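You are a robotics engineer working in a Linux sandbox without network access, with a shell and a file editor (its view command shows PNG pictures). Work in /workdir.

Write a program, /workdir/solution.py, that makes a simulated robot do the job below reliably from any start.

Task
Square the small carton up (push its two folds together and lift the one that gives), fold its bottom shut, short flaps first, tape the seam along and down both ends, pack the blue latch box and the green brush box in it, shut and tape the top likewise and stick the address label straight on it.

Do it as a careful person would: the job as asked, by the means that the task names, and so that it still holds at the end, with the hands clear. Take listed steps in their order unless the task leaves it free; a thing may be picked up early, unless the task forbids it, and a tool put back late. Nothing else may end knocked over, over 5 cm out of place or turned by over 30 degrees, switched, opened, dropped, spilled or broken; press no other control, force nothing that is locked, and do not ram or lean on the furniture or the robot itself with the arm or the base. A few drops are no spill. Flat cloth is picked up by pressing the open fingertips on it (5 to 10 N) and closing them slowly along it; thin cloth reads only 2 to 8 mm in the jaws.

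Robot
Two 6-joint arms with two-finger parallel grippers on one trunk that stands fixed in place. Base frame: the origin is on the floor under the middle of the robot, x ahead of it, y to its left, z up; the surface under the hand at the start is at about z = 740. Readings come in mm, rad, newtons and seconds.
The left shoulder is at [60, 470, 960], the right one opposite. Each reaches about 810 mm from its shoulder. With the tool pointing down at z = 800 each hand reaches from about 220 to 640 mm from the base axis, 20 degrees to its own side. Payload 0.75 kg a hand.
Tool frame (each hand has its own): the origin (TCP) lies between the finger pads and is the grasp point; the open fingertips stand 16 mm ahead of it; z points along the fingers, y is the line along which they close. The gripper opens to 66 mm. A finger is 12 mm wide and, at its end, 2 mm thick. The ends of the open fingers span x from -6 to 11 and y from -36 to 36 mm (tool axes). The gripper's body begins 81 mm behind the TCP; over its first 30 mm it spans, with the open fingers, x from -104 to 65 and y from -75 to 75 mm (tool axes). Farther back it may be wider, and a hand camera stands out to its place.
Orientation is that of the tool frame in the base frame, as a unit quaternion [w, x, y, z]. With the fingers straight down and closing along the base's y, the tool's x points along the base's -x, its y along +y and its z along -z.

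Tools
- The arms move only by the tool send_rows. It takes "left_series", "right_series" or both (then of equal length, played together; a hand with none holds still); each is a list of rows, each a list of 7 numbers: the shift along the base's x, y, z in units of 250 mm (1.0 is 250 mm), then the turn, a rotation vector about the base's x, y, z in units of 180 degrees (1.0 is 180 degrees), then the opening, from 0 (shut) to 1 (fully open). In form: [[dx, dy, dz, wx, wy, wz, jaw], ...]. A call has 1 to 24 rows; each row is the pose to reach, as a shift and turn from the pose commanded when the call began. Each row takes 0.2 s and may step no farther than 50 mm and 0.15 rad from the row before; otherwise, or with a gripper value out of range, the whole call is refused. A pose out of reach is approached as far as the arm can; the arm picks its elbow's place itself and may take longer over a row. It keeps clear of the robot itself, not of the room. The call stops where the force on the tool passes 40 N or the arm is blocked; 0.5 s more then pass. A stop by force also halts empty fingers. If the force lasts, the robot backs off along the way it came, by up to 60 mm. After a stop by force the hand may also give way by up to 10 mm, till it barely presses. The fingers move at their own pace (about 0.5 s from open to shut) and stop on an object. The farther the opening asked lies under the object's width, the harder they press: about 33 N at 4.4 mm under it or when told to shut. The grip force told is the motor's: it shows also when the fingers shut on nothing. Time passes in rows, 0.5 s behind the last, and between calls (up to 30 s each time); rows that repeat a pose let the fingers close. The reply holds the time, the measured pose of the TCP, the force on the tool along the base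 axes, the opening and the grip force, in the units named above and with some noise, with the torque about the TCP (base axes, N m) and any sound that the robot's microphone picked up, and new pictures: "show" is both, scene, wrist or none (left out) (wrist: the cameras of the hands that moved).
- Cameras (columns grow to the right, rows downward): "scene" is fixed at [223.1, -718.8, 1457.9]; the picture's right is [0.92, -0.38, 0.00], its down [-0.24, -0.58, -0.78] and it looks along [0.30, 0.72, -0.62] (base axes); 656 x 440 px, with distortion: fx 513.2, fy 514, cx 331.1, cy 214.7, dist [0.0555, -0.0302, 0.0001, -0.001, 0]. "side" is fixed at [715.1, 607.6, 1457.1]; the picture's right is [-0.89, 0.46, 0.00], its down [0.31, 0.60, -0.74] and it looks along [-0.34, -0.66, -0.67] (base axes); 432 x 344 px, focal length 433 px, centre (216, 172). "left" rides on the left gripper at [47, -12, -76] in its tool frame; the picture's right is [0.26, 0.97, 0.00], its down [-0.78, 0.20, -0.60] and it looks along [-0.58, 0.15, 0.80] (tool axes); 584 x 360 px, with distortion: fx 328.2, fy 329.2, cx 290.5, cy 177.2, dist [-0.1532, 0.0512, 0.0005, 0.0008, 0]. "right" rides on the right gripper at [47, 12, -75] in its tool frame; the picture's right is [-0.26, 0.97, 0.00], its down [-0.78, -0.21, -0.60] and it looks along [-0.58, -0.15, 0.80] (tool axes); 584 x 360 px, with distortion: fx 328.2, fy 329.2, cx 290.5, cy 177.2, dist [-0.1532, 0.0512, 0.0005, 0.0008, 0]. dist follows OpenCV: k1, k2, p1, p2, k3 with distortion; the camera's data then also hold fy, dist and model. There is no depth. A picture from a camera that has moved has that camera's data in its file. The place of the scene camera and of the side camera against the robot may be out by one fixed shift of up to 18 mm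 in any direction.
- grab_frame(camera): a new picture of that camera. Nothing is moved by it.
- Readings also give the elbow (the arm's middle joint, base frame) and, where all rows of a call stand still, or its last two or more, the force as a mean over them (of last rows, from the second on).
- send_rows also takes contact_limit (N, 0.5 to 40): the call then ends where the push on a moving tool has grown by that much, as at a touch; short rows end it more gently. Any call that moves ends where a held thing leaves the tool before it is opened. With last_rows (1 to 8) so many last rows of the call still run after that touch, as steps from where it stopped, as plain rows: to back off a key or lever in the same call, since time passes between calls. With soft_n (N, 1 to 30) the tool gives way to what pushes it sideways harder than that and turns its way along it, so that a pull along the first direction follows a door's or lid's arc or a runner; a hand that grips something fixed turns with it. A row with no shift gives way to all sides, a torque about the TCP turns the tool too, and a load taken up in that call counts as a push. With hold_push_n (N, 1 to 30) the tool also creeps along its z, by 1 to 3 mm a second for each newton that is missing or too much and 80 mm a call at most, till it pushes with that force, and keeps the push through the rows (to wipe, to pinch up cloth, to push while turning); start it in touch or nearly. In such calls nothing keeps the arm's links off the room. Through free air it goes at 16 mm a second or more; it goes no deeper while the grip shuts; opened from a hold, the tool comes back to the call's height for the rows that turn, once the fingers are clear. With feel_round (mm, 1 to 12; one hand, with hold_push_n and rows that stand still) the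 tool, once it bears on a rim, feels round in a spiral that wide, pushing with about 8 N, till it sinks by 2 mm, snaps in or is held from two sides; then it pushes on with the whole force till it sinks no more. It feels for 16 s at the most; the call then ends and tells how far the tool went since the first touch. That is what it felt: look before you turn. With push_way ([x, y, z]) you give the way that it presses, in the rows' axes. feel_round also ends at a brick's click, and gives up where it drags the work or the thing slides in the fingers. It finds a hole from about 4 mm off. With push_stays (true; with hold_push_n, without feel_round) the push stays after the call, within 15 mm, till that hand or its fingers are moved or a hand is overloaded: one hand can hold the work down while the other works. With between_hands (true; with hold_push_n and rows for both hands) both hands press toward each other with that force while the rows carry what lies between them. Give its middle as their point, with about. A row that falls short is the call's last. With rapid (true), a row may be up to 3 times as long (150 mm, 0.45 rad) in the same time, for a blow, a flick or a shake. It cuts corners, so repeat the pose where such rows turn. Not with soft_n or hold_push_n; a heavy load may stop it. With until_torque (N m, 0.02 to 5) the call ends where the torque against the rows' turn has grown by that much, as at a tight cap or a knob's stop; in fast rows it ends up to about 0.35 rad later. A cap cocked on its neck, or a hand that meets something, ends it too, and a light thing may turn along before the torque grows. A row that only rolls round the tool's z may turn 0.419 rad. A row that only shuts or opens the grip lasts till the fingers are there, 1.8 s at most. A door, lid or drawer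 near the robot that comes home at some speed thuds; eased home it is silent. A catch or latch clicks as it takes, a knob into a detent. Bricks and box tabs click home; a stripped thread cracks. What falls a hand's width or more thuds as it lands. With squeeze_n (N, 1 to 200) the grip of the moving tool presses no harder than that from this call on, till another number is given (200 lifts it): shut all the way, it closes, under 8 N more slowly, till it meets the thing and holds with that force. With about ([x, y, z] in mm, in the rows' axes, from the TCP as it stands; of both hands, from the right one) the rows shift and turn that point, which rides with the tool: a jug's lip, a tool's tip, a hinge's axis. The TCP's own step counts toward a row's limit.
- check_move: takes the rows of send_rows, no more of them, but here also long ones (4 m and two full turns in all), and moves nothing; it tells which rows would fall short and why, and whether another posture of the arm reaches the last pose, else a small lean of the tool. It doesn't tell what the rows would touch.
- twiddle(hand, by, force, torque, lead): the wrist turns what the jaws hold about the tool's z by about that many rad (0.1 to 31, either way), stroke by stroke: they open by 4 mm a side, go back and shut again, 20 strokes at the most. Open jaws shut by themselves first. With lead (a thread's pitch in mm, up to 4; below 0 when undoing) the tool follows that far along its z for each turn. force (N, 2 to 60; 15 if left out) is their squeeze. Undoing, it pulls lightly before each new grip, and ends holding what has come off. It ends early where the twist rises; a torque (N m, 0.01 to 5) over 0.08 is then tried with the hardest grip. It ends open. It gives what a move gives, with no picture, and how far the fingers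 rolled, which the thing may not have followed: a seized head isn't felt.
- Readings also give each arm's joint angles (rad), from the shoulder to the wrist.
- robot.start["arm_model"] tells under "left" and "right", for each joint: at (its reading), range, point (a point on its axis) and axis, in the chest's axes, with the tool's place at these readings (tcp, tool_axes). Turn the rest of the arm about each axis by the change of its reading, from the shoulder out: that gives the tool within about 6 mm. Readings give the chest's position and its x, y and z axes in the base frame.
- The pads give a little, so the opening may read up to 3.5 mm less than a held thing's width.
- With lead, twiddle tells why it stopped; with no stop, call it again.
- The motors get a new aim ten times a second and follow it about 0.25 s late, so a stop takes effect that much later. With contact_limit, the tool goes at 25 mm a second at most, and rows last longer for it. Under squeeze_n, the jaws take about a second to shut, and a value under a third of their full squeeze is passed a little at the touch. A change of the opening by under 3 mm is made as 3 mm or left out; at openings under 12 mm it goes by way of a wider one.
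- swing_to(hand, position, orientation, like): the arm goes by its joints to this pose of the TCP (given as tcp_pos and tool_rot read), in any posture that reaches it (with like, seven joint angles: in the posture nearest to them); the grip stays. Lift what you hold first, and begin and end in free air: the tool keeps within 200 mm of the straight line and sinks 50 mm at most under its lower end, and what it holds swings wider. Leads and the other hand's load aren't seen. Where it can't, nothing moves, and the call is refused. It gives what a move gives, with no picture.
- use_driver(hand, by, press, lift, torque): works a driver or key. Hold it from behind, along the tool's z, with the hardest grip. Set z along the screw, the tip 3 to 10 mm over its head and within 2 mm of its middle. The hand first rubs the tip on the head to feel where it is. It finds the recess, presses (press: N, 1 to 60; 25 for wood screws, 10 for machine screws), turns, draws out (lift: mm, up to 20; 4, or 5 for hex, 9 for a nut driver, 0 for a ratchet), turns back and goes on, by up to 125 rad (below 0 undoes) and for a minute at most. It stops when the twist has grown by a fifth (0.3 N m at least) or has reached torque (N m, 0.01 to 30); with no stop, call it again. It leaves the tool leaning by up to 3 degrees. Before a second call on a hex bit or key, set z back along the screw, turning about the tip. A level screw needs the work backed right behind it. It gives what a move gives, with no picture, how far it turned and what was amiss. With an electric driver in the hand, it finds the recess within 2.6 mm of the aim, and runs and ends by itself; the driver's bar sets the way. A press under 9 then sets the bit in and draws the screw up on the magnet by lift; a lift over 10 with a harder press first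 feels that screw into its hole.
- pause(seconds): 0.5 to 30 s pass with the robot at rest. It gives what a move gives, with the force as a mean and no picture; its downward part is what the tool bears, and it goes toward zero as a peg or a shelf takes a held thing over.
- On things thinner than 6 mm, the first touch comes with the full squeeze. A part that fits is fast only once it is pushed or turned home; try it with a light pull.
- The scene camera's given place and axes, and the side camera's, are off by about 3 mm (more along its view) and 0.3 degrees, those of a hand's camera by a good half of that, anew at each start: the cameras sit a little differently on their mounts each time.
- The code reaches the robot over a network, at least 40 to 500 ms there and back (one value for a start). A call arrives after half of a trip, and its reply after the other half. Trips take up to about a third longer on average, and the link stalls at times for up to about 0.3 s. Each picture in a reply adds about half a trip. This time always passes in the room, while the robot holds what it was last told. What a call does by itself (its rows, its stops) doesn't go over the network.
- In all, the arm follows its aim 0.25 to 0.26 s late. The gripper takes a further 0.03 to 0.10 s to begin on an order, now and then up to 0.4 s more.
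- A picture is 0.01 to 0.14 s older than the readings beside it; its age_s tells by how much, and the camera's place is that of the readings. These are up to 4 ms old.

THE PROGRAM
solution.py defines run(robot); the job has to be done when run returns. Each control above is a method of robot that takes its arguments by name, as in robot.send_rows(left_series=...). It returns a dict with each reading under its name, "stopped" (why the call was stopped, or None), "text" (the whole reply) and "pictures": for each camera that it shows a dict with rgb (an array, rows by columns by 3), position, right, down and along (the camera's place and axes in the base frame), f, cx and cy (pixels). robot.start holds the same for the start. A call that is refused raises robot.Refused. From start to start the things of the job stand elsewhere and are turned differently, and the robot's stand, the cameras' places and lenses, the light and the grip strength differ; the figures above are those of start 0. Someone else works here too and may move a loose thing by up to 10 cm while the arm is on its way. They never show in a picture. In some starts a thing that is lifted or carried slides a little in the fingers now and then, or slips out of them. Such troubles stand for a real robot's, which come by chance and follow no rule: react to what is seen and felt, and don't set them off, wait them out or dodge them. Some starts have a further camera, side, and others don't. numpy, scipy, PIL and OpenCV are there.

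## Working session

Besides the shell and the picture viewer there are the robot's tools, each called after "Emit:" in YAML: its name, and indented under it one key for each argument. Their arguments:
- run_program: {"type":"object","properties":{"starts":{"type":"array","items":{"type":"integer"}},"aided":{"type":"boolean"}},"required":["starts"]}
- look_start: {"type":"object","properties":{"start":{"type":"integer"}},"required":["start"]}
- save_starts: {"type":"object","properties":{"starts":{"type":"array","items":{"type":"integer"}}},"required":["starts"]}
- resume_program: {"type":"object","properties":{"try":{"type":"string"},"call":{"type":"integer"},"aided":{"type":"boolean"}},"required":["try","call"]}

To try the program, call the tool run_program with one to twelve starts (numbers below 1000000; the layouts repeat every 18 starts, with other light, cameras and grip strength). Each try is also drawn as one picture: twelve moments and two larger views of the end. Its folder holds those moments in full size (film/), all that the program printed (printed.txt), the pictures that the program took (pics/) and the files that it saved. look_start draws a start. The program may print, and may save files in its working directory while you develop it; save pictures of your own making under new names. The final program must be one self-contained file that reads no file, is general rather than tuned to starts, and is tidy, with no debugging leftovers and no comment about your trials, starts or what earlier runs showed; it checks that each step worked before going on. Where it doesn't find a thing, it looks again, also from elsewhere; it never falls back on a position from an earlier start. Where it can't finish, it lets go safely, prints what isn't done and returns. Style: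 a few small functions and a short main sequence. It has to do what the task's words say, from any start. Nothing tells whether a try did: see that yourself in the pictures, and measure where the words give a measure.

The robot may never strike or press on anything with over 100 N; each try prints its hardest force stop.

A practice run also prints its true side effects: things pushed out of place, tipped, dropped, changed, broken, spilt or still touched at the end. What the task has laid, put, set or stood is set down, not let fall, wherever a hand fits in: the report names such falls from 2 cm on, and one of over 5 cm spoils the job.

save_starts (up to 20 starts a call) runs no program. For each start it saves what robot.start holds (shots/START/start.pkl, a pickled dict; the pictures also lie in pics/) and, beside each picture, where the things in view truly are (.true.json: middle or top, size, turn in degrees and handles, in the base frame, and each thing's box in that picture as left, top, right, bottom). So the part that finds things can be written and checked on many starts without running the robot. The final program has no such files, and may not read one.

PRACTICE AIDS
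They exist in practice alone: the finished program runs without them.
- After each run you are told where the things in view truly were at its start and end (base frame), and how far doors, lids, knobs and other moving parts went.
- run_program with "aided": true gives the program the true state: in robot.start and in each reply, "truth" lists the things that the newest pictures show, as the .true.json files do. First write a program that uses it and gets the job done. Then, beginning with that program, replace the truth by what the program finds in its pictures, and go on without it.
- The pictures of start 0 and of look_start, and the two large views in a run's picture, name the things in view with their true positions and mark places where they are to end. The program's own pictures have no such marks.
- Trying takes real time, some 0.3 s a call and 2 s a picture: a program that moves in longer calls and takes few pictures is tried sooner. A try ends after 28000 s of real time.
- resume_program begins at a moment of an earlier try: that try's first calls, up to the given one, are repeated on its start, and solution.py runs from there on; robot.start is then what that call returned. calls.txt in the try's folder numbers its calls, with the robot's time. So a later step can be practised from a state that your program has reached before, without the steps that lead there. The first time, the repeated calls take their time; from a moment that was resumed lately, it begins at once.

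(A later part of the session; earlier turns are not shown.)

```bash
cd /workdir && cat src/b_sight.py src/c_look.py
```

```text
# ---------------------------------------------------------------- the things' shapes

LONG, WIDE, FLAP, BOARD = 220., 150., 76., 3.5
HINGE = (50.7, 46.7)                     # of the long and of the short flaps, from the carton's middle
ON_FLAPS, ON_BOTTOM = TABLE + 126.3, TABLE + 52.3    # height of the middle of a standing carton
CUBE = grid((0, 1), (0, 1), (0, 1))
EDGES = np.array([(a, a | bit) for a in range(8) for bit in (1, 2, 4) if not a & bit])


def slab(corner, *sides):
    return corner + CUBE @ np.array(sides)


def cuboid(x, y, z):
    return slab(vec(x[0], y[0], z[0]), (x[1] - x[0]) * X, (y[1] - y[0]) * Y, (z[1] - z[0]) * Z)


def panels(corner_angle, bends, under):
    """Walls and flaps round the carton's middle, long and short in turn; the upper flaps have bends of their own."""
    side = WIDE * flat(corner_angle)
    corners = [-LONG / 2 * X - side / 2, LONG / 2 * X - side / 2, LONG / 2 * X + side / 2, -LONG / 2 * X + side / 2]
    for i, (a, b) in enumerate(zip(corners, corners[1:] + corners[:1])):
        along, half = unit(b - a), HINGE[i % 2]
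        out = np.cross(along, Z)
        yield slab(a - half * Z, b - a, 2 * half * Z, BOARD * out)
        for up, bend in ((Z, bends[i]), (-Z, under)):
            c, s, _ = flat(bend)
            yield slab(a + 3 * along + half * up, b - a - 6 * along, FLAP * (c * up - s * out), BOARD * (c * out + s * up))


def lying(corner_angle):
    """The carton on its front wall, round the middle of that wall; its length points to the fold that rises."""
    solids = np.array(list(panels(corner_angle, (0, 0, 0, 0), 0))) + WIDE / 2 * flat(corner_angle)
    return solids[..., [0, 2, 1]] + (TABLE + BOARD) * Z


def standing(level):
    def shape(corner_angle=90, *bends):
        return np.array(list(panels(corner_angle, bends or (0, 0, 0, 0), 0 if level == ON_FLAPS else 90))) + level * Z
    return shape


def plain(length, width, low, high):
    return lambda: cuboid((-length / 2, length / 2), (-width / 2, width / 2), (low, high))[None]


def tape_gun():
    """Handle and roll, round the roller; the length points from the handle to the roller."""
    roll = [cuboid((-53, 53), (-10.5, 10.5), (745, 793)) @ rot(Z, a) + vec(-104, 59, 0) for a in np.arange(8) * 22.5]
    return np.array(roll + [cuboid((-295, -172), (23, 43), (754, 784))])


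def leaflet():
    return slab(vec(-210, -96, TABLE), 420 * X, vec(0, 135, 265), Y)[None]


def placed(solids, x, y, heading):
    return solids @ rz(math.radians(heading)).T + vec(x, y, 0)


def made(kind, place, angles=()):
    """A thing of a kind at an x, y and heading; the angles are the further numbers of its shape."""
    return Thing((*place[:2], kind.level), place[2], np.ptp(kind.shape(*angles), axis=(0, 1)) / 2, kind, angles)


def solids_of(thing):
    return placed(thing.kind.shape(*thing.angles), *thing.place)


def bounds(thing):
    solids = thing.kind.shape(*thing.angles)
    return Thing(placed(solids.min(axis=(0, 1)) + thing.half, *thing.place), thing.heading, thing.half)


CARTON = 'carton'
Kind = collections.namedtuple('Kind', 'name colours shape level distance')
BLUE = Kind('blue box', 'blue/table tan', plain(95, 50, TABLE, TABLE + 40), TABLE + 20, 240)
GREEN = Kind('green box', 'green/table tan', plain(85, 45, TABLE, TABLE + 32), TABLE + 16, 240)
LABEL = Kind('label', 'white/table grey tan', plain(114, 76, 814.6, 815), 815, 240)
GUN = Kind('tape gun', 'yellow orange/table', tape_gun, TABLE + 29, 340)
LEAFLET = Kind('leaflet', 'white/table grey', leaflet, TABLE, 450)
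LYING = Kind(CARTON, 'tan/table', lying, TABLE + BOARD, 430)
INVERTED = Kind(CARTON, 'tan orange/table grey', standing(ON_FLAPS), ON_FLAPS, 400)
UPRIGHT = Kind(CARTON, 'tan orange/table grey', standing(ON_BOTTOM), ON_BOTTOM, 400)


# ---------------------------------------------------------------- pictures

COLOURS = {'table': (-0.27, 0.13), 'grey': (-0.08, -0.03), 'tan': (0.11, -0.25), 'blue': (-0.62, 0.48),
           'green': (-0.65, -0.33), 'yellow': (0.16, -0.95), 'orange': (0.33, -0.7)}    # log(R/G), log(B/G)
SIZE, FOCAL = (680, 420), 328.
FINGER = np.vstack([grid((-6, 11), (0, 2), [TIP]), grid((-36, 30), (0, 30), [-72])])


class View:
    """A picture of a hand's camera, undistorted and sorted by colour."""

    def __init__(self, arm, picture):
        R = axes_of(picture) @ arm.lens[1].T
        self.arm, self.askew = arm, np.zeros(6)
        self.q = inverse(arm.hand, (picture['position'] - R @ arm.lens[0], R), arm.q)
        self.aim()
        own = np.array([[picture['f'], 0, picture['cx']], [0, picture['fy'], picture['cy']], [0, 0, 1]])
        new = np.array([[FOCAL, 0, SIZE[0] / 2], [0, FOCAL, SIZE[1] / 2], [0, 0, 1]])
        maps = cv2.initUndistortRectifyMap(own, vec(*picture['dist']), None, new, SIZE, cv2.CV_32FC1)
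        smooth = cv2.GaussianBlur(np.float32(picture['rgb']) + 8, (0, 0), 0.8)
        rgb = cv2.remap(smooth, *maps, cv2.INTER_LINEAR, borderValue=(np.nan,) * 3)
        p, R = forward(arm.hand, self.q + arm.offset)
        fingers = self.draw([p + (FINGER + arm.gap / 2 * Y) * (1, side, 1) @ R.T for side in (1, -1)])
        self.free = np.isfinite(rgb[..., 0]) & (cv2.dilate(fingers, np.ones((11, 11))) == 0)
        self.rgb = np.nan_to_num(rgb, nan=8)
        tint = np.log(self.rgb[..., ::2] / self.rgb[..., 1:2])
        table = self.free & (np.linalg.norm(tint - COLOURS['table'], axis=2) < 0.15) & (self.rgb[..., 1] > 55)
        self.bright = self.rgb[..., 1] / np.percentile(self.rgb[table if table.sum() > 5000 else self.free][:, 1], 70)
        if table.sum() > 5000:
            tint -= np.median(tint[table], axis=0) - COLOURS['table']
        kind = np.argmin([np.linalg.norm(tint - c, axis=2) for c in COLOURS.values()], axis=0)
        self.shows = {name: self.free & (kind == i) for i, name in enumerate(COLOURS)}
        self.shows['white'] = self.shows['grey'] & (self.bright > 0.85)
        self.shows['grey'] &= ~self.shows['white']
        for name in ('blue', 'green'):
            self.fill(name)

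    def fill(self, colour):
        """Gives the stickers and print on a box the colour of the box."""
        mask = np.zeros(SIZE[::-1], np.uint8)
        for contour in cv2.findContours(np.uint8(self.shows[colour]), cv2.RETR_EXTERNAL, cv2.CHAIN_APPROX_SIMPLE)[0]:
            if cv2.contourArea(contour) > 100:
                cv2.fillConvexPoly(mask, cv2.convexHull(contour), 1)
        for name in ('table', 'grey', 'white', 'tan'):
            self.shows[name] &= mask == 0
        self.shows[colour] |= self.free & (mask > 0)

    def aim(self):
        """Works out where the camera truly was."""
        p, R = forward(self.arm.hand, self.q + self.arm.offset)
        askew = self.arm.askew + self.askew
        self.place, self.axes = p + R @ (self.arm.lens[0] + askew[:3]), R @ self.arm.lens[1] @ turn(askew[3:])

    def project(self, points):
        local = (points - self.place) @ self.axes
        return FOCAL * local[..., :2] / np.maximum(local[..., 2:], 10) + np.divide(SIZE, 2)

    def draw(self, solids):
        mask = np.zeros(SIZE[::-1], np.uint8)
        for corners in self.project(np.array(solids)):
            cv2.fillConvexPoly(mask, cv2.convexHull(np.int32(np.round(corners * 8))), 1, shift=3)
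        return mask

    def evidence(self, colours):
        """For colours given as 'own/background': 1 where the picture shows the former, -1 for the latter, else 0."""
        own, background = (sum(self.shows[c] for c in part.split()) for part in colours.split('/'))
        return np.float32(own - background)

    def edges(self, solids, evidence, reach):
        """Points of the solids' outline (as corners and weights), its normals and where the picture shows it."""
        corners = solids.reshape(-1, 3)
        ends = (8 * np.arange(len(solids))[:, None, None] + EDGES).reshape(-1, 2)
        counts = (np.linalg.norm(corners[ends[:, 0]] - corners[ends[:, 1]], axis=1) / 7).astype(int)
        share = np.concatenate([(np.arange(n) + 0.5) / n for n in counts if n])[:, None]
        ends = np.repeat(ends, counts, axis=0)
        a, b = corners[ends[:, 0]], corners[ends[:, 1]]
        pixels = self.project(a + share * (b - a))
        normals = (self.project(a + (share + 0.01) * (b - a)) - pixels)[:, ::-1] * (1, -1)
        normals /= np.linalg.norm(normals, axis=1, keepdims=True) + 1e-9
        mask = self.draw(solids)
        normals *= (sample(mask, pixels - 1.8 * normals) - sample(mask, pixels + 1.8 * normals))[:, None]
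        on = np.flatnonzero(normals.any(axis=1))
        run = np.arange(-reach - 5, reach + 5.1, 0.5)
        total = np.cumsum(sample(evidence, pixels[on, None] + run[:, None] * normals[on, None], 1), axis=1)
        step = (2 * total[:, 10:-10] - total[:, :-20] - total[:, 20:]) / 10
        best = (step - 0.2 * np.abs(run[10:-10]) / reach).argmax(axis=1) if len(on) else on
        found = step[np.arange(len(on)), best] > 1.4
        on, out = on[found], run[10 + best[found], None] + 0.25
        return ends[on], share[on], normals[on], pixels[on] + out * normals[on]

    def misfit(self, solids, edges):
        ends, share, normals, seen = edges
        a, b = solids.reshape(-1, 3)[ends.T]
        return ((self.project(a + share * (b - a)) - seen) * normals).sum(axis=1)


def sample(image, pixels, order=0):
    return map_coordinates(image, [pixels[..., 1], pixels[..., 0]], order=order, output=np.float32)


def fit(views, colours, shape, guess, spread, reaches=(25, 12, 6)):
    """The numbers, near the guess, with which shape lies on the edges in the pictures."""
    evidence, x = [view.evidence(colours) for view in views], np.zeros(len(guess))
    for reach in reaches:
        solids = shape(guess + x * spread)
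        edges = [view.edges(solids, e, reach) for view, e in zip(views, evidence)]

        def residuals(x):
            solids = shape(guess + x * spread)
            r = np.concatenate([view.misfit(solids, e) for view, e in zip(views, edges)]) / (reach / 4)
            return np.r_[np.sign(r) * np.sqrt(np.log1p(r * r)) * 0.7, x]

        x = least_squares(residuals, x, max_nfev=8).x
    shape(guess + x * spread)
    return guess + x * spread


def hunt(views, colours, solids, xs, ys, headings):
    """The place on a grid at which the solids' points fall on their colours and those round them do not."""
    middles = solids.mean(axis=1, keepdims=True)
    inner = (0.55 * solids[:, None] + 0.35 * solids[:, :, None] + 0.1 * middles[:, None]).reshape(-1, 3)
    inner = inner[np.random.default_rng(0).permutation(len(inner))[:120]]
    low, high = solids.min(axis=(0, 1)), solids.max(axis=(0, 1))
    rim = np.array([low + (high - low) * (a, b, 1) + (2 * a - 1, 2 * b - 1, 0) * vec(20, 20, 0)
                    for a, b in grid(*[np.linspace(0, 1, 5)] * 2) if a in (0, 1) or b in (0, 1)])
    places, scores = grid(xs, ys, [0])[:, None], np.zeros((len(headings), len(xs) * len(ys)))
    for view in views:
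        evidence = view.evidence(colours)
        for score, heading in zip(scores, headings):
            inside, outside = (sample(evidence, view.project(places + placed(p, 0, 0, heading))) for p in (inner, rim))
            score += inside.mean(axis=1) - np.maximum(outside, 0).mean(axis=1)
    h, i = np.unravel_index(scores.argmax(), scores.shape)
    return vec(*places[i, 0, :2], headings[h])


def agreement(views, colours, solids):
    """How well the pictures show the solids (1 at best), and how many mm of their outline they confirm."""
    inside, confirmed = [], 0
    for view in views:
        evidence = view.evidence(colours)
        inside.append(evidence[view.draw(solids) > 0])
        confirmed += 7 * (np.abs(view.misfit(solids, view.edges(solids, evidence, 4))) < 2.5).sum()
    inside = np.concatenate(inside)
    return inside.sum() / (np.abs(inside).sum() + 200), confirmed


def table_edges(views):
    """Where the table begins in front of the robot, and where it ends on the left."""
    def edge(run, points):
        votes = 0
        for view in views:
            lit = view.shows['table'] & (view.bright > 0.3) | view.shows['tan']
            votes = votes + sample(2. * lit - view.free, view.project(points)).reshape(len(run), -1).sum(axis=1)
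        return run[np.cumsum(votes - 0.01).argmax()]

    xs, ys = np.arange(400, 150, -4), np.arange(100, 600, 4)
    front = edge(xs, grid(xs, range(-300, 200, 10), [TABLE]))
    return front, edge(ys, grid(ys, range(front + 20, 640, 10), [TABLE])[:, [1, 0, 2]])
# ---------------------------------------------------------------- finding things

def look_poses(b, hand, target, distance, leans, sides):
    """Free poses from which a hand's camera has the target above and between the fingers."""
    lens, axes = b.arm[hand].lens
    sight = frame(axes @ vec(0, -0.15, 1), axes[:, 1])
    for lean, side, roll in grid(leans, sides, range(0, 360, 30)):
        ray = tilt(bearing(target - SHOULDER[hand]) + side, lean, roll)
        pose = tip(target - distance * ray[:, 2], ray @ sight.T, lens)
        if b.room(hand, pose) > 25 and inverse(hand, pose)[2] < 2.45:
            yield pose


def snap(b, hand):
    return View(b.arm[hand], b.robot.grab_frame(camera=hand)['pictures'][hand])


def look(b, hands, target, distance, lean=0, side=0):
    """Pictures of a place; a hand that cannot look as steeply as asked looks more aslant."""
    goals = {}
    for hand, more in itertools.product(hands, (0, 15, 30, 45)):
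        if hand not in goals:
            poses = list(look_poses(b, hand, target, distance + more, [lean + more], [side, side - 30, side + 30]))
            if poses:
                goals[hand] = min(poses, key=lambda p: np.abs(inverse(hand, p) - b.arm[hand].aim) @ (3, 3, 3, 1, 1, 0.7))
    if goals:
        b.travel(goals, {h: 1 for h in goals})
    return [snap(b, h) for h in goals]


def note(b, thing):
    """Enters a thing as found, and among the obstacles."""
    b.found[thing.kind.name] = thing
    if thing.kind is LEAFLET:
        b.things.update({f'leaflet {i}': thing.block((0, 22 * i, 44 + 88 * i), (210, 97 - 22 * i, 44)) for i in range(3)})
    elif thing.kind is LABEL:
        b.things.update(label=bounds(thing), feeder=thing.block((26, 0, -38), (60, 61, 38)))
    else:
        b.things[thing.kind.name] = bounds(thing)
    return thing


def match(views, guess):
    """The thing as the pictures show it near a guess, and whether they bear it out."""
    kind, n = guess.kind, len(guess.angles)
    x = fit(views, kind.colours, lambda x: placed(kind.shape(*x[3:]), *x[:3]),
            np.r_[guess.place, guess.angles], vec(15, 15, 8, 8, 15, 15, 15, 15)[:3 + n])
    thing = made(kind, x[:3], x[3:])
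    inside, outline = agreement(views, kind.colours, solids_of(thing))
    return thing, inside > (0.6 if kind is LABEL else 0.85) and outline > (500 if kind.name == CARTON else 130)


def recognise(views, guess):
    """As match, but if the thing is not where it was thought to be, it is sought round that place."""
    thing, seen = match(views, guess)
    if not seen:
        near, turns = np.arange(-150, 151, 10), np.arange(-42, 43, 7) * (2 if guess.kind in (BLUE, GREEN) else 1)
        place = hunt(views, guess.kind.colours, guess.kind.shape(*guess.angles), *map(np.add, guess.place, (near, near, turns)))
        thing, seen = match(views, guess.to(place))
    return thing, seen


def locate(b, hands, guess):
    """Looks for a thing near a guess, from elsewhere too if need be."""
    target = vec(*bounds(note(b, guess)).centre[:2], guess.centre[2])
    for farther, lean, side in ((0, 0, 0), (80, 15, 40), (140, 15, -40)):
        views = look(b, hands, target, guess.kind.distance + farther, lean + 30 * (len(hands) - 1), side)
        thing, seen = recognise(views, guess) if views else (guess, False)
        if seen:
            return note(b, thing)
    raise Failed(f'the {guess.kind.name} is not to be seen as it should be')


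def approach(b, hand, thing, hover, jaw=1):
    """Brings a hand to its pose over a thing and makes sure that the thing still lies there; if not, it follows."""
    for _ in range(4):
        b.travel({hand: hover(thing)}, {hand: jaw})
        b.trim(hand)
        views = [snap(b, hand)]
        shown, seen = match(views, thing)
        if seen and np.abs(shown.place - thing.place).max() < 6:
            return note(b, shown)
        if not seen and agreement(views, thing.kind.colours, solids_of(thing))[0] > 0.9:
            return thing
        shown, seen = recognise(views, thing)
        b.shift({hand: 60 * Z})
        thing = locate(b, [hand], shown if seen else thing)
    raise Failed(f'the {thing.kind.name} does not stay where it is seen')


def calibration_views(b, hand, carton):
    """Pictures of the flat carton from postures as unlike as can be."""
    spots = ((75, 0, 400), (75 - 150 * SIDE[hand], 90, 260), (75 - 150 * SIDE[hand], -90, 280))
    poses = [p for a, c, far in spots for p in look_poses(b, hand, carton.at(a, c), far, (0, 20, 35), (-60, 0, 60))]
    if len(poses) < 20:
        poses += look_poses(b, hand, carton.at(*spots[1][:2]), 420, (40, 50), (-60, 0, 60))
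    check(poses, 'the carton lies too far off')
    joints = np.array([inverse(hand, p) for p in poses]) * (2, 2, 2, 1, 1.5, 0.7)
    picks, views = [np.linalg.norm(joints - joints.mean(axis=0), axis=1).argmin()], []
    while len(picks) < 7:
        picks.append(np.linalg.norm(joints[:, None] - joints[picks], axis=2).min(axis=1).argmax())
    while picks:
        picks.sort(key=lambda i: -np.abs(inverse(hand, poses[i]) - b.arm[hand].aim).max())
        b.travel({hand: poses[picks.pop()]})
        views.append(snap(b, hand))
    b.home(hand)
    return views


def calibrate(b, views, guess):
    """Finds the flat carton together with how far each joint's reading and each camera's mount are off."""
    solids, arms = lying(2), list(b.arm.values())

    def shape(x):
        for arm, (offset, askew) in zip(arms, x[3:].reshape(2, 2, 6)):
            arm.aim, arm.offset, arm.askew = arm.aim + offset - arm.offset, offset, askew
        for view in views:
            view.aim()
        return placed(solids, *x[:3])

    errors = np.r_[np.radians([1, 0.6, 0.6, 2.5, 2.5, 2.5]), [1.2] * 3, np.radians([0.17] * 3)]
    x = fit(views, LYING.colours, shape, np.r_[guess, np.zeros(24)], np.r_[40, 40, 10, errors, errors], (50, 30, 15, 8, 5))
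    shown = [agreement([view], LYING.colours, shape(x)) for view in views]
    good = [view.arm.hand for view, (inside, outline) in zip(views, shown) if inside > 0.95 and outline > 250]
    check(min(map(good.count, HANDS)) >= 5 and len(good) >= 0.85 * sum(outline > 250 for _, outline in shown),
          'the flat carton is not to be seen clearly')
    return made(LYING, x, [2])


def sweep(b):
    """Pictures of the whole table, each time from a little elsewhere."""
    views, lean = [], 10 * (b.tries % 3)
    for hand, spots in (('right', ((480, -560), (420, -220))), ('left', ((450, 200), (300, 230), (380, -20)))):
        for spot in spots:
            views += look(b, [hand], vec(*spot, TABLE), 450, lean)
        b.home(hand)
    return views


def survey(b):
    """Calibrates the arms on the flat carton and finds everything on the table."""
    b.things.update(near=Thing((450, 0, 778), 0, (250, 900, 38)), far=Thing((900, 0, 870), 0, (270, 900, 140)))
    b.home(*HANDS)
    views = sweep(b)
    place = hunt(views, LYING.colours, lying(2), np.arange(220, 640, 15), np.arange(-380, 130, 15), np.arange(-139, -40, 7))
    for hand in HANDS:
        views += calibration_views(b, hand, made(LYING, place, [2]))
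    note(b, calibrate(b, views, place))
    b.front, b.edge = table_edges(views)
    for kind, *ranges in ((BLUE, (200, 720), (-250, 480), (0, 180)), (GREEN, (200, 720), (-250, 480), (0, 180)),
                          (LABEL, (350, 740), (-180, 400), (-60, 61)), (GUN, (420, 880), (-880, -340), (-40, 61)),
                          (LEAFLET, (640, 960), (-520, 100), (-120, -59))):
        thing, seen = match(views, made(kind, hunt(views, kind.colours, kind.shape(), *(np.arange(*r, 12) for r in ranges))))
        note(b, thing if seen or kind is LEAFLET else locate(b, ['right' if kind is GUN else 'left'], thing))
    del b.things['near'], b.things['far']
```

```bash
cd /workdir && cat src/d_plan.py; cat dev/mk.py dev/lg.sh dev/all.sh
```

```text
# ---------------------------------------------------------------- the hands' poses at the work
# A standing carton points its length to the left hand's end; the left hand also has the side that lies across.

FOLD_FINGER, TOP_FINGER = vec(2.5, -33, TIP), vec(2.5, 33, TIP)
TOP = HINGE[0] + BOARD                                   # the shut flaps' face, from the carton's middle
GRIP = vec(-190, 31, -2), rot(Y, -40.5) @ frame(-Z, -Y)  # the hand on the tape gun, in the gun's axes
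GUN_MASS, GUN_WEIGHT, GUN_FLEX = vec(-115, 48, 0), 4.5, math.radians(4.2) / 1000
SPLAY = 69                                               # how far the long flaps are bent outward
SEATS = {GREEN: 32, BLUE: -20}                           # along the carton, clear of the short flaps' swing


def stop_pose(carton, out=0., up=0.):
    """The left fingertips on the table, against the flat carton's left fold."""
    return tip(carton.at(-LONG / 2 - 2 - out, 0, up - BOARD), tilt(carton.heading, 40, -90))


def fold_pose(carton, angle, out=0., up=0.):
    """A right finger against the fold that rises."""
    c, s, _ = flat(angle)
    return tip(carton.at(LONG / 2 + WIDE * c + out, 0, WIDE * s + up), tilt(carton.heading + 180, 15, 90), FOLD_FINGER)


def bend_pose(carton, angle, up=0.):
    """The other finger on the wall that has become the top."""
    c, s, _ = flat(angle)
    return tip(carton.at(LONG / 2 + WIDE * c - 62, 0, WIDE * s - 5.5 + up), tilt(carton.heading + 180, -4, 90), TOP_FINGER)


def pinch_pose(carton, out=0., up=0.):
    """The right hand, level, on the upper bottom flap of the lying carton."""
    c, s, _ = flat(carton.angles[0])
    return carton.at(WIDE * c, 58 + out, WIDE * s + BOARD / 2 + up), frame(-carton.across, -Z)


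def hang_pose(carton, up=0.):
    """The same grip on the standing carton."""
    return carton.at(0, -(WIDE + BOARD) / 2, 58 + up), frame(-Z, carton.across)


def carry_pose(carton, up=0.):
    return tip(carton.at(0, -(WIDE + BOARD) / 2, HINGE[0] + 30 + up), frame(-Z, -carton.across))


def splay_pose(carton, hand, bend, up=0.):
    """Pinching a long flap that is bent outward."""
    s = SIDE[hand]
    pose = tip(carton.at(35 * s, s * (WIDE + BOARD) / 2, HINGE[0] + 44 + up), leaning(s * carton.along, 22, carton.across))
    return swung(pose, carton.at(0, s * WIDE / 2, HINGE[0]), rot(s * carton.along, bend))


def hold_pose(carton, up=0.):
    """The left hand on its short flap."""
    return tip(carton.at(LONG / 2 + 3, 0, HINGE[1] + 42 + up), leaning(carton.along, 5 + up / 5, -carton.along))


def crease_pose(carton, hand, inside, up, gap=SPAN):
    """Astride an end wall, the inner fingertip so far inside it and over the short flap's hinge."""
    out = SIDE[hand] * carton.along
    return tip(carton.at(SIDE[hand] * (LONG / 2 - inside), 0, HINGE[1] + up), leaning(out, 8, -out), vec(2.5, gap / 2, TIP))


def push_pose(carton, hand, bend, radius=55.):
    """Shut fingertips on the outside of a long flap."""
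    s = SIDE[hand]
    point = carton.at(0, s * WIDE / 2, HINGE[0]) + rot(-s * carton.along, bend) @ (radius * Z + 5 * s * carton.across)
    return tip(point, tilt(carton.heading + 45 + 90 * s, 45, 180))


def roof_pose(carton, up=0.):
    """The left hand astride the seam, holding both long flaps down."""
    return tip(carton.at(10, 0, TOP + up), tilt(carton.heading + 180, 40, 180))


def side_pose(carton, up=0., out=0.):
    """The left hand holding the carton down beside the seam."""
    return tip(carton.at(10, 60 + out, TOP + up), tilt(carton.heading + 120, 42))


def gun_pose(roller, axes):
    return roller + axes @ GRIP[0], axes @ GRIP[1]


def rest_pose(gun, up=0.):
    return gun_pose(gun.at(0, 0, up), rz(math.radians(gun.heading)))


def tape_pose(carton, along, up, pitch, force=np.zeros(3)):
    """The gun's roller in line with the seam, its handle at a pitch; the grip gives under the force and the weight."""
    axes = np.column_stack([-carton.along, Z, -carton.across]) @ rz(-math.radians(pitch))
    torque = np.cross(-axes @ GRIP[0], force) + np.cross(axes @ (GUN_MASS - GRIP[0]), GUN_WEIGHT * Z)
    p, R = gun_pose(carton.at(along, 0, TOP + up), axes)
    return p, turn(GUN_FLEX * (torque @ axes[:, 2]) * axes[:, 2]) @ R


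def clamp_pose(carton, hand, level, roll, lean, out=0., yaw=0.):
    """Open jaws astride one of two opposite upright edges, rolled about the diagonal between them."""
    s, bisector = SIDE[hand], unit(carton.along + carton.across)
    corner = carton.at(LONG / 2 + BOARD, WIDE / 2 + BOARD) - carton.centre
    middle = vec(*carton.centre[:2], level)
    pose = tip(middle + s * (corner + (out - 33) * bisector), leaning(s * bisector, 90 - lean, s * np.cross(Z, bisector)))
    return swung(pose, middle, rot(Z, yaw) @ rot(corner, -roll))


def box_pose(box, lean=12., up=0.):
    """The left hand on a box, its body leaned along the box."""
    return tip(box.at(0, 0, box.half[2] - 14 + up), leaning(box.along, lean, box.across))


def seat(carton, kind):
    """A box in its place in the carton."""
    return Thing(carton.at(SEATS[kind], -13, kind.level + 6 - carton.centre[2]), carton.heading - 90, (0, 0, kind.level - TABLE), kind)


def label_pose(point, heading, pitch):
    """Pinching the label's end, with a finger above it and one below."""
    return tip(point, leaning(-flat(heading), 90 - pitch, Z))


def peel_pose(label, pitch, along, up):
    return label_pose(label.at(along + 17 - label.half[0], 0, up), label.heading, pitch)


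def lay_pose(carton, hand, along, up):
    s = SIDE[hand]
    return label_pose(carton.at(s * along, 35 * s, TOP + up), carton.heading + 90 + 90 * s, 22)


def dab_pose(carton, hand, along, up=0.):
    """The other hand's fingertips on the label that a hand lays."""
    s = SIDE[hand]
    return tip(carton.at(s * along, 35 * s, TOP + up), tilt(carton.heading + (-60 if s > 0 else 150), 30))


# ---------------------------------------------------------------- where to work

def best(options, margins, enough):
    """The first option with margins of at least enough, or else the one whose least margin is largest."""
    choice, top = None, -np.inf
    for option in options:
        least = enough
        for margin in margins(option):
            least = min(least, margin)
            if least <= top:
                break
        else:
            choice, top = option, least
            if top >= enough:
                break
    return choice, top


def around(thing, offsets):
    """A thing at places round its own, the nearest first."""
    return (thing.to(thing.place + d) for d in sorted(offsets, key=lambda d: np.linalg.norm(d * (1, 1, 2))))


def bent(carton, *angles):
    return made(carton.kind, carton.place, angles)


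def squaring_poses(carton):
    squared = Thing(carton.centre, carton.heading, angles=[90])
    yield from (('left', stop_pose(carton, out, up), 0) for out, up in ((0, 0), (15, 0), (20, 90)))
    yield from (('right', fold_pose(carton, angle, 12), SPAN) for angle in (2, 45, 90))
    yield 'right', bend_pose(carton, 140), SPAN
    yield from (('right', pinch_pose(squared, *p), SPAN) for p in ((0, 0), (100, 22)))


def splaying_poses(carton):
    return ((hand, splay_pose(carton, hand, *p), 0) for hand in HANDS for p in ((0, 52), (SPLAY, 0)))


def closing_poses(carton):
    for hand in HANDS:
        yield from ((hand, crease_pose(carton, hand, *p), SPAN) for p in ((-22, 95), (46, 0), (36, -38)))
        yield from ((hand, push_pose(carton, hand, *p), 0) for p in ((-68, 95), (0, 55), (100, 50)))
    yield from (('left', pose, SPAN) for pose in (roof_pose(carton), roof_pose(carton, 85), side_pose(carton), hold_pose(carton, 60)))
    yield from (('right', tape_pose(carton, *p), 22) for p in ((-150, -55, 110), (-95, 16, 98), (130, 0, 30), (160, -65, 58)))


def turning_poses(carton):
    for hand in HANDS:
        yield from ((hand, clamp_pose(carton, hand, *p), SPAN)
                    for p in ((844, 0, 30, 45), (955, 0, 10), (955, 90, 0), (955, 180, -10), (816, 180, -35, 50, -10)))


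def packing_poses(carton):
    for kind in SEATS:
        yield from (('left', box_pose(seat(carton, kind), up=up), SPAN) for up in (0, 175))
    yield from splaying_poses(carton)


def labelling_poses(carton, hand):
    yield from ((hand, lay_pose(carton, hand, *p), 10) for p in ((25, 65), (39, 7), (150, 60)))
    yield from ((OTHER[hand], dab_pose(carton, hand, along), 0) for along in (-40, 48))


def working_poses(carton, hand):
    return itertools.chain(closing_poses(carton), closing_poses(upright(carton)), turning_poses(carton),
                           splaying_poses(carton), labelling_poses(upright(carton), hand))


def upright(carton):
    return Thing((*carton.centre[:2], ON_BOTTOM), carton.heading, carton.half, UPRIGHT, carton.angles)


def footprint(carton):
    """Points round where a standing carton is worked on and turned."""
    return np.array([vec(*carton.centre[:2], z) + 140 * flat(a) for a in range(0, 360, 10) for z in (760, 810)])


def swept(carton):
    """Points of a lying carton, flat and bent over."""
    places = grid(range(-215, 261, 25), range(-127, 128, 23))
    return np.array([carton.at(a, c, max(0, -0.85 * (a + LONG / 2))) for a, c in places])


LOOSE = (CARTON, BLUE.name, GREEN.name)


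def plan_work(b):
    """Where the carton is best shut and taped, and where packed."""
    def margins(carton, poses, inset):
        yield carton.centre[0] - b.front - inset
        yield b.clearance(footprint(carton), LOOSE)
        yield from (b.room(hand, pose, gap, LOOSE + (GUN.name,)) for hand, pose, gap in poses)

    hand, _ = plan_label(b, b.found[LABEL.name])
    offsets = grid(range(-90, 91, 10), range(-120, 121, 10), range(-14, 15, 7))
    work, _ = best(around(made(INVERTED, (370, -65, 137), [90]), offsets), lambda c: margins(c, working_poses(c, hand), 80), 10)
    packing, _ = best(around(upright(work), offsets[offsets[:, 2] == 0]), lambda c: margins(c, packing_poses(c), 70), 20)
    return work, packing


def squaring_margins(b, carton):
    yield carton.at(75)[0] - b.front - 60
    yield b.clearance(swept(carton), LOOSE) - 5
    yield from (b.room(hand, pose, gap, LOOSE) for hand, pose, gap in squaring_poses(carton))


def plan_squaring(b, carton):
    """The nearest place at which both hands can square the carton up, and the least margin there."""
    offsets = grid(range(-240, 141, 12), range(-120, 241, 12), [0])
    return best(around(carton, offsets), lambda place: squaring_margins(b, place), 15)


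def plan_grip(b, box):
    """The box headed to the end toward which the hand leans, and how far it leans."""
    options = [(box.to(box.place + (0, 0, flip)), lean) for lean in (12, 0, -12, 24, -24, 36, -36, 45) for flip in (0, 180)]
    return best(options, lambda o: (b.room('left', box_pose(*o, up), SPAN, [box.kind.name]) for up in (0, 60)), 12)[0]


def parking_margins(b, spot, lean, traffic):
    corners, own = spot.points(5), [CARTON, spot.kind.name]
    yield min(corners[:, 0].min() - b.front, b.edge - corners[:, 1].max()) + 12
    yield b.clearance(corners, own)
    yield spot.distance(traffic)
    yield from (b.room('left', box_pose(spot, *p), SPAN, own) for p in ((12, 0), (12, 120), (lean, 0)))


def plan_parking(b, box, lean, traffic):
    """The nearest place for a box that is out of the way and from which it can be packed."""
    spots = grid(range(b.front + 25, 640, 15), range(-40, b.edge - 20, 15), range(0, 360, 30)) - box.place
    spots[:, 2] = nearest(spots[:, 2], 0, 360)
    return best(around(box, spots), lambda spot: parking_margins(b, spot, lean, traffic), 25)[0]


def plan_label(b, label):
    """The hand that takes the label, and its pitch."""
    options = [(hand, pitch) for hand in HANDS for pitch in (55, 62, 48)]
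    return best(options, lambda o: (b.room(o[0], peel_pose(label, o[1], *p), 46, [LABEL.name, 'feeder']) for p in ((0, 0), (20, 130))), 8)[0]
# usage: mk.py LAST TRIES [run:start:mark ...]      builds the practice program;   mk.py final   builds the real one
import sys, glob, base64, pickle, os, py_compile, zlib
parts = sorted(glob.glob('/workdir/src/[a-e]_*.py'))
if sys.argv[1] == 'final': out = '\n\n'.join(open(f).read() for f in parts + ['/workdir/src/f_run.py'])
else:
    out = '\n\n'.join(open(f).read() for f in parts + ['/workdir/dev/tools.py'] + ([os.environ['X']] if os.environ.get('X') else [])); sts = []
    for a in sys.argv[3:]:
        r, s, m = a.split(':'); d = '/workdir/runs/%03d_start%s' % (int(r), s); sts.append(pickle.load(open(d + '/mark_%s.pkl' % m, 'rb'))); print('resume', d.split('/')[-1], 'call', sts[-1]['n'])
    out += 'LAST, TRIES = %s, %s\nRESUME = %r\n' % (sys.argv[1], sys.argv[2], base64.b64encode(zlib.compress(pickle.dumps(sts))).decode() if sts else None)
open('/workdir/solution.py', 'w').write(out); py_compile.compile('/workdir/solution.py', doraise=True)
# lg.sh run start from_mark to_mark [regex]
awk -v a="$3" -v b="$4" 'BEGIN{on=(a==0)} /^== mark/{on=($3>=a && $3<b)} on' /workdir/runs/$(printf %03d $1)_start$2/log.txt | grep -v " t \(look\|calibration_views\|sweep\|survey\|let_go\)" | grep -E "${5:-.}" | sed 's/ t\[[^]]*\]//; s/ b\[0 [0?] [0?] [0?]\]//; s/ z-1$//; s/ z\[-\?0\.[01][0-9]\?, \(1.0\|0.99\), -\?0.0\]//; s/, / /g; s/'"'"'//g' | cut -c1-${W:-170}
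cd /workdir; timeout 560 python3 dev/fake.py $1 > tmp/d1.txt 2>&1 & timeout 560 python3 dev/fake.py $2 > tmp/d2.txt 2>&1; wait; cat tmp/d1.txt tmp/d2.txt
```

```bash
cd /workdir && cat dev/devtools.py; cat dev/fake.py; cat dev/off.py; ls runs | tail -3; ls runs/045* | head -30
```

```text
import pickle
np.set_printoptions(precision=1, suppress=True, linewidth=200)
LOG = open('log.txt', 'w')
def log(*a): print(*a, file=LOG, flush=True)
class Rec:
    def __init__(s, robot):
        s._r = robot; s.start = robot.start; s.Refused = robot.Refused; s.f = open('calls.pkl', 'wb'); s.n = 0; s.body = None; s.truth = {}
        pickle.dump(('start', {}, s.strip(robot.start), None), s.f)
    def strip(s, r): return {k: (v if k != 'pictures' else {c: {a: b for a, b in p.items() if a != 'rgb'} for c, p in v.items()}) for k, v in r.items()}
    def __getattr__(s, n):
        def f(**k):
            r = getattr(s._r, n)(**k); s.n += 1
            pickle.dump((n, k, s.strip(r), None), s.f); s.f.flush()
            s.truth.update({t['name']: t for t in r.get('truth', [])})
            if r.get('stopped'): log('  #%d STOP' % s.n, r['stopped'][:110])
            for l in r['text'].split('\n'):
                if 'sound' in l or 'heard' in l or 'microphone' in l: log('  #%d' % s.n, l[:100])
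            return r
        return f
def state(b):
    T = {t['name']: t for t in b.reply.get('truth', [])}
    f = lambda n: ('%d' % round(T['small carton ' + n]['now'])) if 'small carton ' + n in T else '?'
    w = f('left wall') if f('left wall') != '?' else f('right wall')
    s = 'w%s' % w + ''.join(' %s[%s]' % (e[0], ' '.join(f('%s %s flap' % (k, e)) for k in ('left', 'right', 'front', 'back'))) for e in ('bottom', 'top'))
    return s + ' ' + cstate(b)
def say(b, tag='', hands=HANDS, st=True):
    i = lambda v: '(' + ' '.join('%d' % round(x) for x in v) + ')'
    log('#%d %s %ds' % (b.robot.n, tag, b.reply['time_s']), *['%s%s e%s F%s g%d' % (h[0].upper(), i(b.arm[h].tip), i(b.arm[h].miss), i(b.arm[h].force), b.arm[h].gap) for h in hands], state(b) if st else '')
def snap(b, *cams):
    for c in cams or ('scene',): b.robot.grab_frame(camera=c)
def mark(b, name, **extra):
    st = {h: dict(offset=a.offset, jaw=a.jaw, told=a.told, aim=a.aim, sag=a.sag, push=a.push, point=a.point, weight=a.weight, mass=a.mass) for h, a in b.arm.items()}
    pickle.dump(dict(v=2, n=b.robot.n, arms=st, truth=b.robot.truth, extra=extra), open('mark_%s.pkl' % name, 'wb')); log('== mark', name, 'call', b.robot.n)
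def begin(robot):
    b = Body(Rec(robot)); b.extra = {}
    b.robot.truth.update({t['name']: t for t in robot.start.get('truth', [])})
    if RESUME:
        import base64
        st = pickle.loads(base64.b64decode(RESUME)); b.robot.n = st['n']; b.extra = st['extra']
        b.robot.truth = {**st['truth'], **b.robot.truth}
        for h, a in b.arm.items(): a.__dict__.update(st['arms'][h])
        if 'v' not in st:
            for a, w in ((b.left, [.86, -.73, .08]), (b.right, [-.96, -.86, .06])):
                a.told = a.told[0] + vec(0, -.9, 8.5), a.told[1] @ turn(np.radians(w)); a.sag = np.zeros(6)
        return b
    b.left.offset = np.radians([1.5, .1, .35, -3.5, -1.7, 1.5]); b.right.offset = np.radians([.4, .8, -.4, -2.2, .46, -1.3])
    for a in b.arm.values(): a.aim = a.q + a.offset; a.jaw = 1. if a.gap > 60 else 0.
    return b
def at(point, R, local): return np.asarray(point, float) - R @ np.asarray(local, float), R
def where(arm, local): return arm.pose[0] + arm.pose[1] @ np.asarray(local, float)
def servo(b, h, target, local=(0, 0, 16), axes=(0, 1, 2), n=4, tol=0.7):
    for _ in range(n):
        d = np.zeros(3); e = np.asarray(target, float) - where(b.arm[h], local)
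        d[list(axes)] = e[list(axes)]
        if np.linalg.norm(d) < tol: break
        b.shift({h: d * 0.9}, 5)
def wall(b): return b.robot.truth['small carton left wall']['now']
def cframe(b):
    """true carton frame: centre, axes (e1 to left wall, e2 front->back, e3 bottom->top)"""
    T = {t['name']: t for t in b.reply['truth']}; A, P = [], []
    for n, d, h in (('left', vec(111.75, 0, 0), 46.7), ('right', vec(-111.75, 0, 0), 46.7), ('back', vec(0, 76.75, 0), 50.7), ('front', vec(0, -76.75, 0), 50.7)):
        w = T.get('small carton %s wall' % n if n != 'front' else 'small carton')
        if w: A.append(d); P.append(w['centre'])
        for e, s in (('bottom', -1), ('top', 1)):
            f = T.get('small carton %s %s flap' % (n, e))
            if f: A.append(d + s * h * Z); P.append(f['pivot'])
    A, P = np.array(A), np.array(P, float)
    R = Rotation.align_vectors(P - P.mean(0), A - A.mean(0))[0].as_matrix()
    return P.mean(0) - R @ A.mean(0), R
def cstate(b):
    try: c, R = cframe(b)
    except Exception: return ''
    return 'c(%d %d %d) h%d e1z%.2f e2z%.2f e3z%.2f' % (*c, math.degrees(math.atan2(R[1, 0], R[0, 0])), *R[2])
def around(pose, point, R): return point + R @ (pose[0] - point), R @ pose[1]
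def flat(deg): return vec(math.cos(math.radians(deg)), math.sin(math.radians(deg)), 0)
def look_pose(hand, eye, target, up, row=80):
    """Tool pose that puts the hand camera at eye, with target on the middle column at this row; up is the picture's up."""
    s = -SIDE[hand]; right = unit([.26 * s, .97, 0]); along = unit([-.58, .15 * s, .80]); down = np.cross(along, right)
    ray = unit(along + down * (row - 177) / 329)
    R = frame(np.asarray(target, float) - eye, up) @ frame(ray, -down).T
    return eye - R @ vec(47, -12 * s, -75.5), R
DRY = False
def work(b, nominal=(390, -110, 866.3), heading=140):
    """centre and heading (toward the near-left end) of the standing carton"""
    if DRY: return vec(*nominal), heading
    c, R = cframe(b); hd = math.degrees(math.atan2(R[1, 0], R[0, 0]))
    return c, (hd - heading + 90) % 180 - 90 + heading
sg = {'left': 1, 'right': -1}
def leaning(toward, deg, y): return frame(-Z * math.cos(math.radians(deg)) - toward * math.sin(math.radians(deg)), y)
def thing(b, name):
    t = b.robot.truth.get(name); return t and {k: v for k, v in t.items() if k not in ('name', 'box', 'size')}
def news(b):
    log('   names', [n for n in b.robot.truth if not n.startswith('small carton')])
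"""A perfect robot for dry runs."""
import sys, os, pickle, importlib.util, numpy as np
from scipy.spatial.transform import Rotation
sys.path.insert(0, '/workdir/dev'); os.chdir('/workdir/tmp')
from layouts import layout
spec = importlib.util.spec_from_file_location('sol', '/workdir/solution.py'); S = importlib.util.module_from_spec(spec); spec.loader.exec_module(S); S.DRY = True
import traceback; JOBLINE = open('/workdir/solution.py').read().split('def carry_box')[0].count('\n')
def links(h, q):
    s = -S.SIDE[h]; e = S.SHOULDER[h] + S.rz(s * q[0]) @ S.ry(q[1]) @ S.vec(60, 0, 300); p, R = S.forward(h, q); w = p - 200 * R[:, 2]
    return np.linspace(e, w, 8)
class Fake:
    class Refused(Exception): pass
    def __init__(s, n, truth=None, verbose=False):
        s.start = pickle.load(open('/workdir/shots/%d/start.pkl' % n, 'rb')); s.t = s.n = 0; s.verbose = verbose; s.W = {}; s.tag = ''; s.extra = None
        s.truth = list((truth or layout(n)).values()); s.told, s.q, s.jaw = {}, {}, {}
        for h in S.HANDS:
            a = S.Arm(h, s.start); s.told[h], s.q[h], s.jaw[h] = a.told, a.q - S.droop(h, a.q), 1.
        s.start = dict(s.start, truth=s.truth)
    def reply(s):
        r = dict(time_s=s.t, stopped=None, text='', pictures={}, truth=s.truth)
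        for h in S.HANDS:
            q = s.q[h] + S.droop(h, s.q[h]); p, R = S.forward(h, q); x, y, z, w = Rotation.from_matrix(R).as_quat()
            r.update({h + '_tcp_pos': list(p), h + '_tool_rot': [w, x, y, z], h + '_joint angles': list(np.insert(q, 2, 0)), h + '_finger_gap': 66 * s.jaw[h], h + '_contact_force': [0, 0, 0], h + '_wrist_torque': [0, 0, 0]})
        return r
    def warn(s, key, v):
        if v > 0: key = s.tag + ':' + [f.name + str(f.lineno) for f in traceback.extract_stack() if 'solution' in f.filename and f.lineno > JOBLINE and f.name not in ('f', 'g', 'roll', '<lambda>')][-1] + ':' + key; s.W[key] = max(s.W.get(key, 0), round(float(v)))
    def send_rows(s, left_series=None, right_series=None, **k):
        s.n += 1; ser = {h: r for h, r in (('left', left_series), ('right', right_series)) if r}; base = dict(s.told)
        n = len(next(iter(ser.values()))); assert n <= 24
        for i in range(n):
            for h, rows in ser.items():
                r = np.array(rows[i]); p, R = base[h][0] + 250 * r[:3], S.turn(r[3:6] * np.pi) @ base[h][1]; assert 0 <= r[6] <= 1
                assert np.linalg.norm(p - s.told[h][0]) <= 50.01 and np.linalg.norm(S.rotvec(R @ s.told[h][1].T)) <= .1501
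                q = S.inverse(h, (p, R), s.q[h]); s.warn(h[0] + 'jump', np.degrees(np.abs(q - s.q[h]).max()) - 28)
                s.told[h], s.q[h], s.jaw[h] = (p, R), q, r[6]
                s.warn(h[0] + 'reach', np.linalg.norm(p - S.HAND * R[:, 2] - S.SHOULDER[h]) - 601)
                for j in range(6): s.warn('%sq%d' % (h[0], j + 1), np.degrees(max(S.LOW[j] - q[j], q[j] - S.HIGH[j])) + 1)
                s.warn(h[0] + 'sing', 8 - np.degrees(q[4]))
            P = {h: S.hull(S.forward(h, s.q[h] + S.droop(h, s.q[h])), 66 * s.jaw[h]) for h in S.HANDS}; L = {h: links(h, s.q[h]) for h in S.HANDS}
            D = lambda a, b: np.linalg.norm(a[:, None] - b[None], axis=2).min()
            s.warn('hands', 18 - D(P['left'], P['right'])); s.warn('links', 50 - min(D(P['left'], L['right']), D(L['left'], P['right']), D(L['left'], L['right']) - 30))
            for h in ser: s.warn(h[0] + 'plinth', 8 - S.PLINTH.distance(P[h])); s.warn(h[0] + 'table', 748 - P[h][16:, 2].min())
            if s.extra: s.extra(s, P, ser)
        s.t += .2 * n + .9
        if s.verbose: print('#%d' % s.n, s.tag, *['%s%s' % (h[0], np.degrees(s.q[h]).round().astype(int)) for h in ser])
        return s.reply()
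    def grab_frame(s, camera): s.n += 1; return dict(text='', pictures={}, truth=s.truth)
    def pause(s, seconds): s.n += 1; s.t += seconds; return s.reply()
from scene import scene
S.check = lambda *a: None; S.snap = lambda b, h: None; S.match = S.recognise = lambda v, g: (g, True); S.agreement = lambda *a: (1, 999)
Fake.heard = 'heard: rip, snap'
_reply = Fake.reply
Fake.reply = lambda s: dict(_reply(s), text='heard: rip' + (', snap' if s.n % 3 == 0 else ''))
def extra(s, P, ser):
    b = S.B0
    for h in ser:
        pose = S.forward(h, s.q[h] + S.droop(h, s.q[h])); L = pose[0] + b.arm[h].load @ pose[1].T; pts = np.vstack([P[h], L])
        for k, t in b.things.items():
            if k in ('carton', 'plinth', 'label') or k == 'tape gun' and s.tag in ('6', '12') or k == 'feeder' and s.tag == '13' and b.arm[h].pose[0][2] < 850 and t.distance(b.arm[h].pose[0]) < 40: continue
            s.warn(h[0] + ' ' + k, 5 - t.distance(pts if k not in ('blue box', 'green box', 'tape gun') or s.tag not in {'blue box': ('1', '10'), 'green box': ('1', '9'), 'tape gun': ('6', '12')}[k] else np.vstack([P[h][16:], L])))
if __name__ == '__main__':
    spy = S.spy
    for n in map(int, sys.argv[1].split(',')):
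        f = Fake(n, verbose=len(sys.argv) > 2); f.extra = extra
        S.JOB = (('find', lambda b: (scene(S, b, n), b.home(*S.HANDS))),) + S.JOB[1:]; S.RESUME = None
        S.run(f); S.spy = lambda: None; b = S.B0
        print(n, '%d s, %d calls' % (f.t, f.n), 'W', b.work.place, 'P', b.packing.place[:2], ' '.join('%s=%d' % kv for kv in f.W.items()))
"""offline loading of views"""
import sys, glob, pickle, json, types, time
import numpy as np, cv2
S = types.ModuleType('S')
for f in sorted(glob.glob('/workdir/src/[ab]_*.py')): exec(compile(open(f).read(), f, 'exec'), S.__dict__)
np.set_printoptions(precision=1, suppress=True, linewidth=200)
def calls(d):
    f = open(d + '/calls.pkl', 'rb'); out = []
    try:
        while 1: out.append(pickle.load(f))
    except EOFError: return out
def load(run, start):
    d = '/workdir/runs/%03d_start%d' % (run, start); C = calls(d); st = C[0][2]
    arms = {h: S.Arm(h, st) for h in S.HANDS}; views = []; truth = {}
    files = {h: [f for f in sorted(glob.glob(d + '/pics/*_%s.png' % h))] for h in S.HANDS}
    pos = {f: json.load(open(f[:-4] + '.json'))['position'] for h in files for f in files[h]}
    tags = {int(l.split()[0]): l.split()[1] for l in open(d + '/log.txt') if l.split() and l.split()[0].isdigit()}
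    for i, (n, k, r, _) in enumerate(C):
        truth.update({t['name']: t for t in r.get('truth', [])})
        if 'left_tcp_pos' in r:
            for a in arms.values(): a.read(r)
        if n == 'grab_frame' and k['camera'] in S.HANDS:
            h = k['camera']; p = dict(r['pictures'][h]); f = [f for f in files[h] if np.allclose(pos[f], p['position'], atol=.11)][0]; files[h].remove(f)
            p['rgb'] = cv2.imread(f)[:, :, ::-1]; v = S.View(arms[h], p); v.tag, v.file, v.picture, v.n, v.truth = tags.get(i, ''), f, p, i, dict(truth); views.append(v)
    return arms, views, truth
PAL = dict(table=(150, 110, 70), grey=(70, 70, 70), tan=(110, 160, 200), blue=(255, 0, 0), green=(0, 200, 0), yellow=(0, 255, 255), orange=(0, 120, 255), white=(255, 255, 255))
def classes(v):
    im = np.uint8(v.rgb[:, :, ::-1] * .96).copy()
    for n, c in PAL.items(): im[v.shows[n]] = c
    return im
def tile(ims, cols, scale, out='/workdir/tmp/a.png'):
    ims = list(ims); ims += [np.zeros_like(ims[0])] * (-len(ims) % cols)
    cv2.imwrite(out, cv2.resize(np.vstack([np.hstack(ims[i:i + cols]) for i in range(0, len(ims), cols)]), None, fx=scale, fy=scale, interpolation=cv2.INTER_AREA if scale < 1 else cv2.INTER_CUBIC))
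def overlay(v, *solids, gamma=.7):
    im = np.uint8(255 * (v.rgb[:, :, ::-1] / 264) ** gamma).copy()
    for s in solids: cv2.drawContours(im, cv2.findContours(v.draw(s), cv2.RETR_LIST, cv2.CHAIN_APPROX_NONE)[0], -1, (0, 0, 255), 1)
    return im
045_start17
045_start6
045_start8
runs/045_start11:
calls.pkl
calls.txt
film
film.png
log.txt
mark_1.pkl
pics
printed.txt
solution.py

runs/045_start13:
calls.pkl
calls.txt
film
film.png
log.txt
mark_1.pkl
mark_2.pkl
mark_3.pkl
mark_4.pkl
mark_5.pkl
pics
printed.txt
solution.py

runs/045_start15:
calls.pkl
calls.txt
film
```

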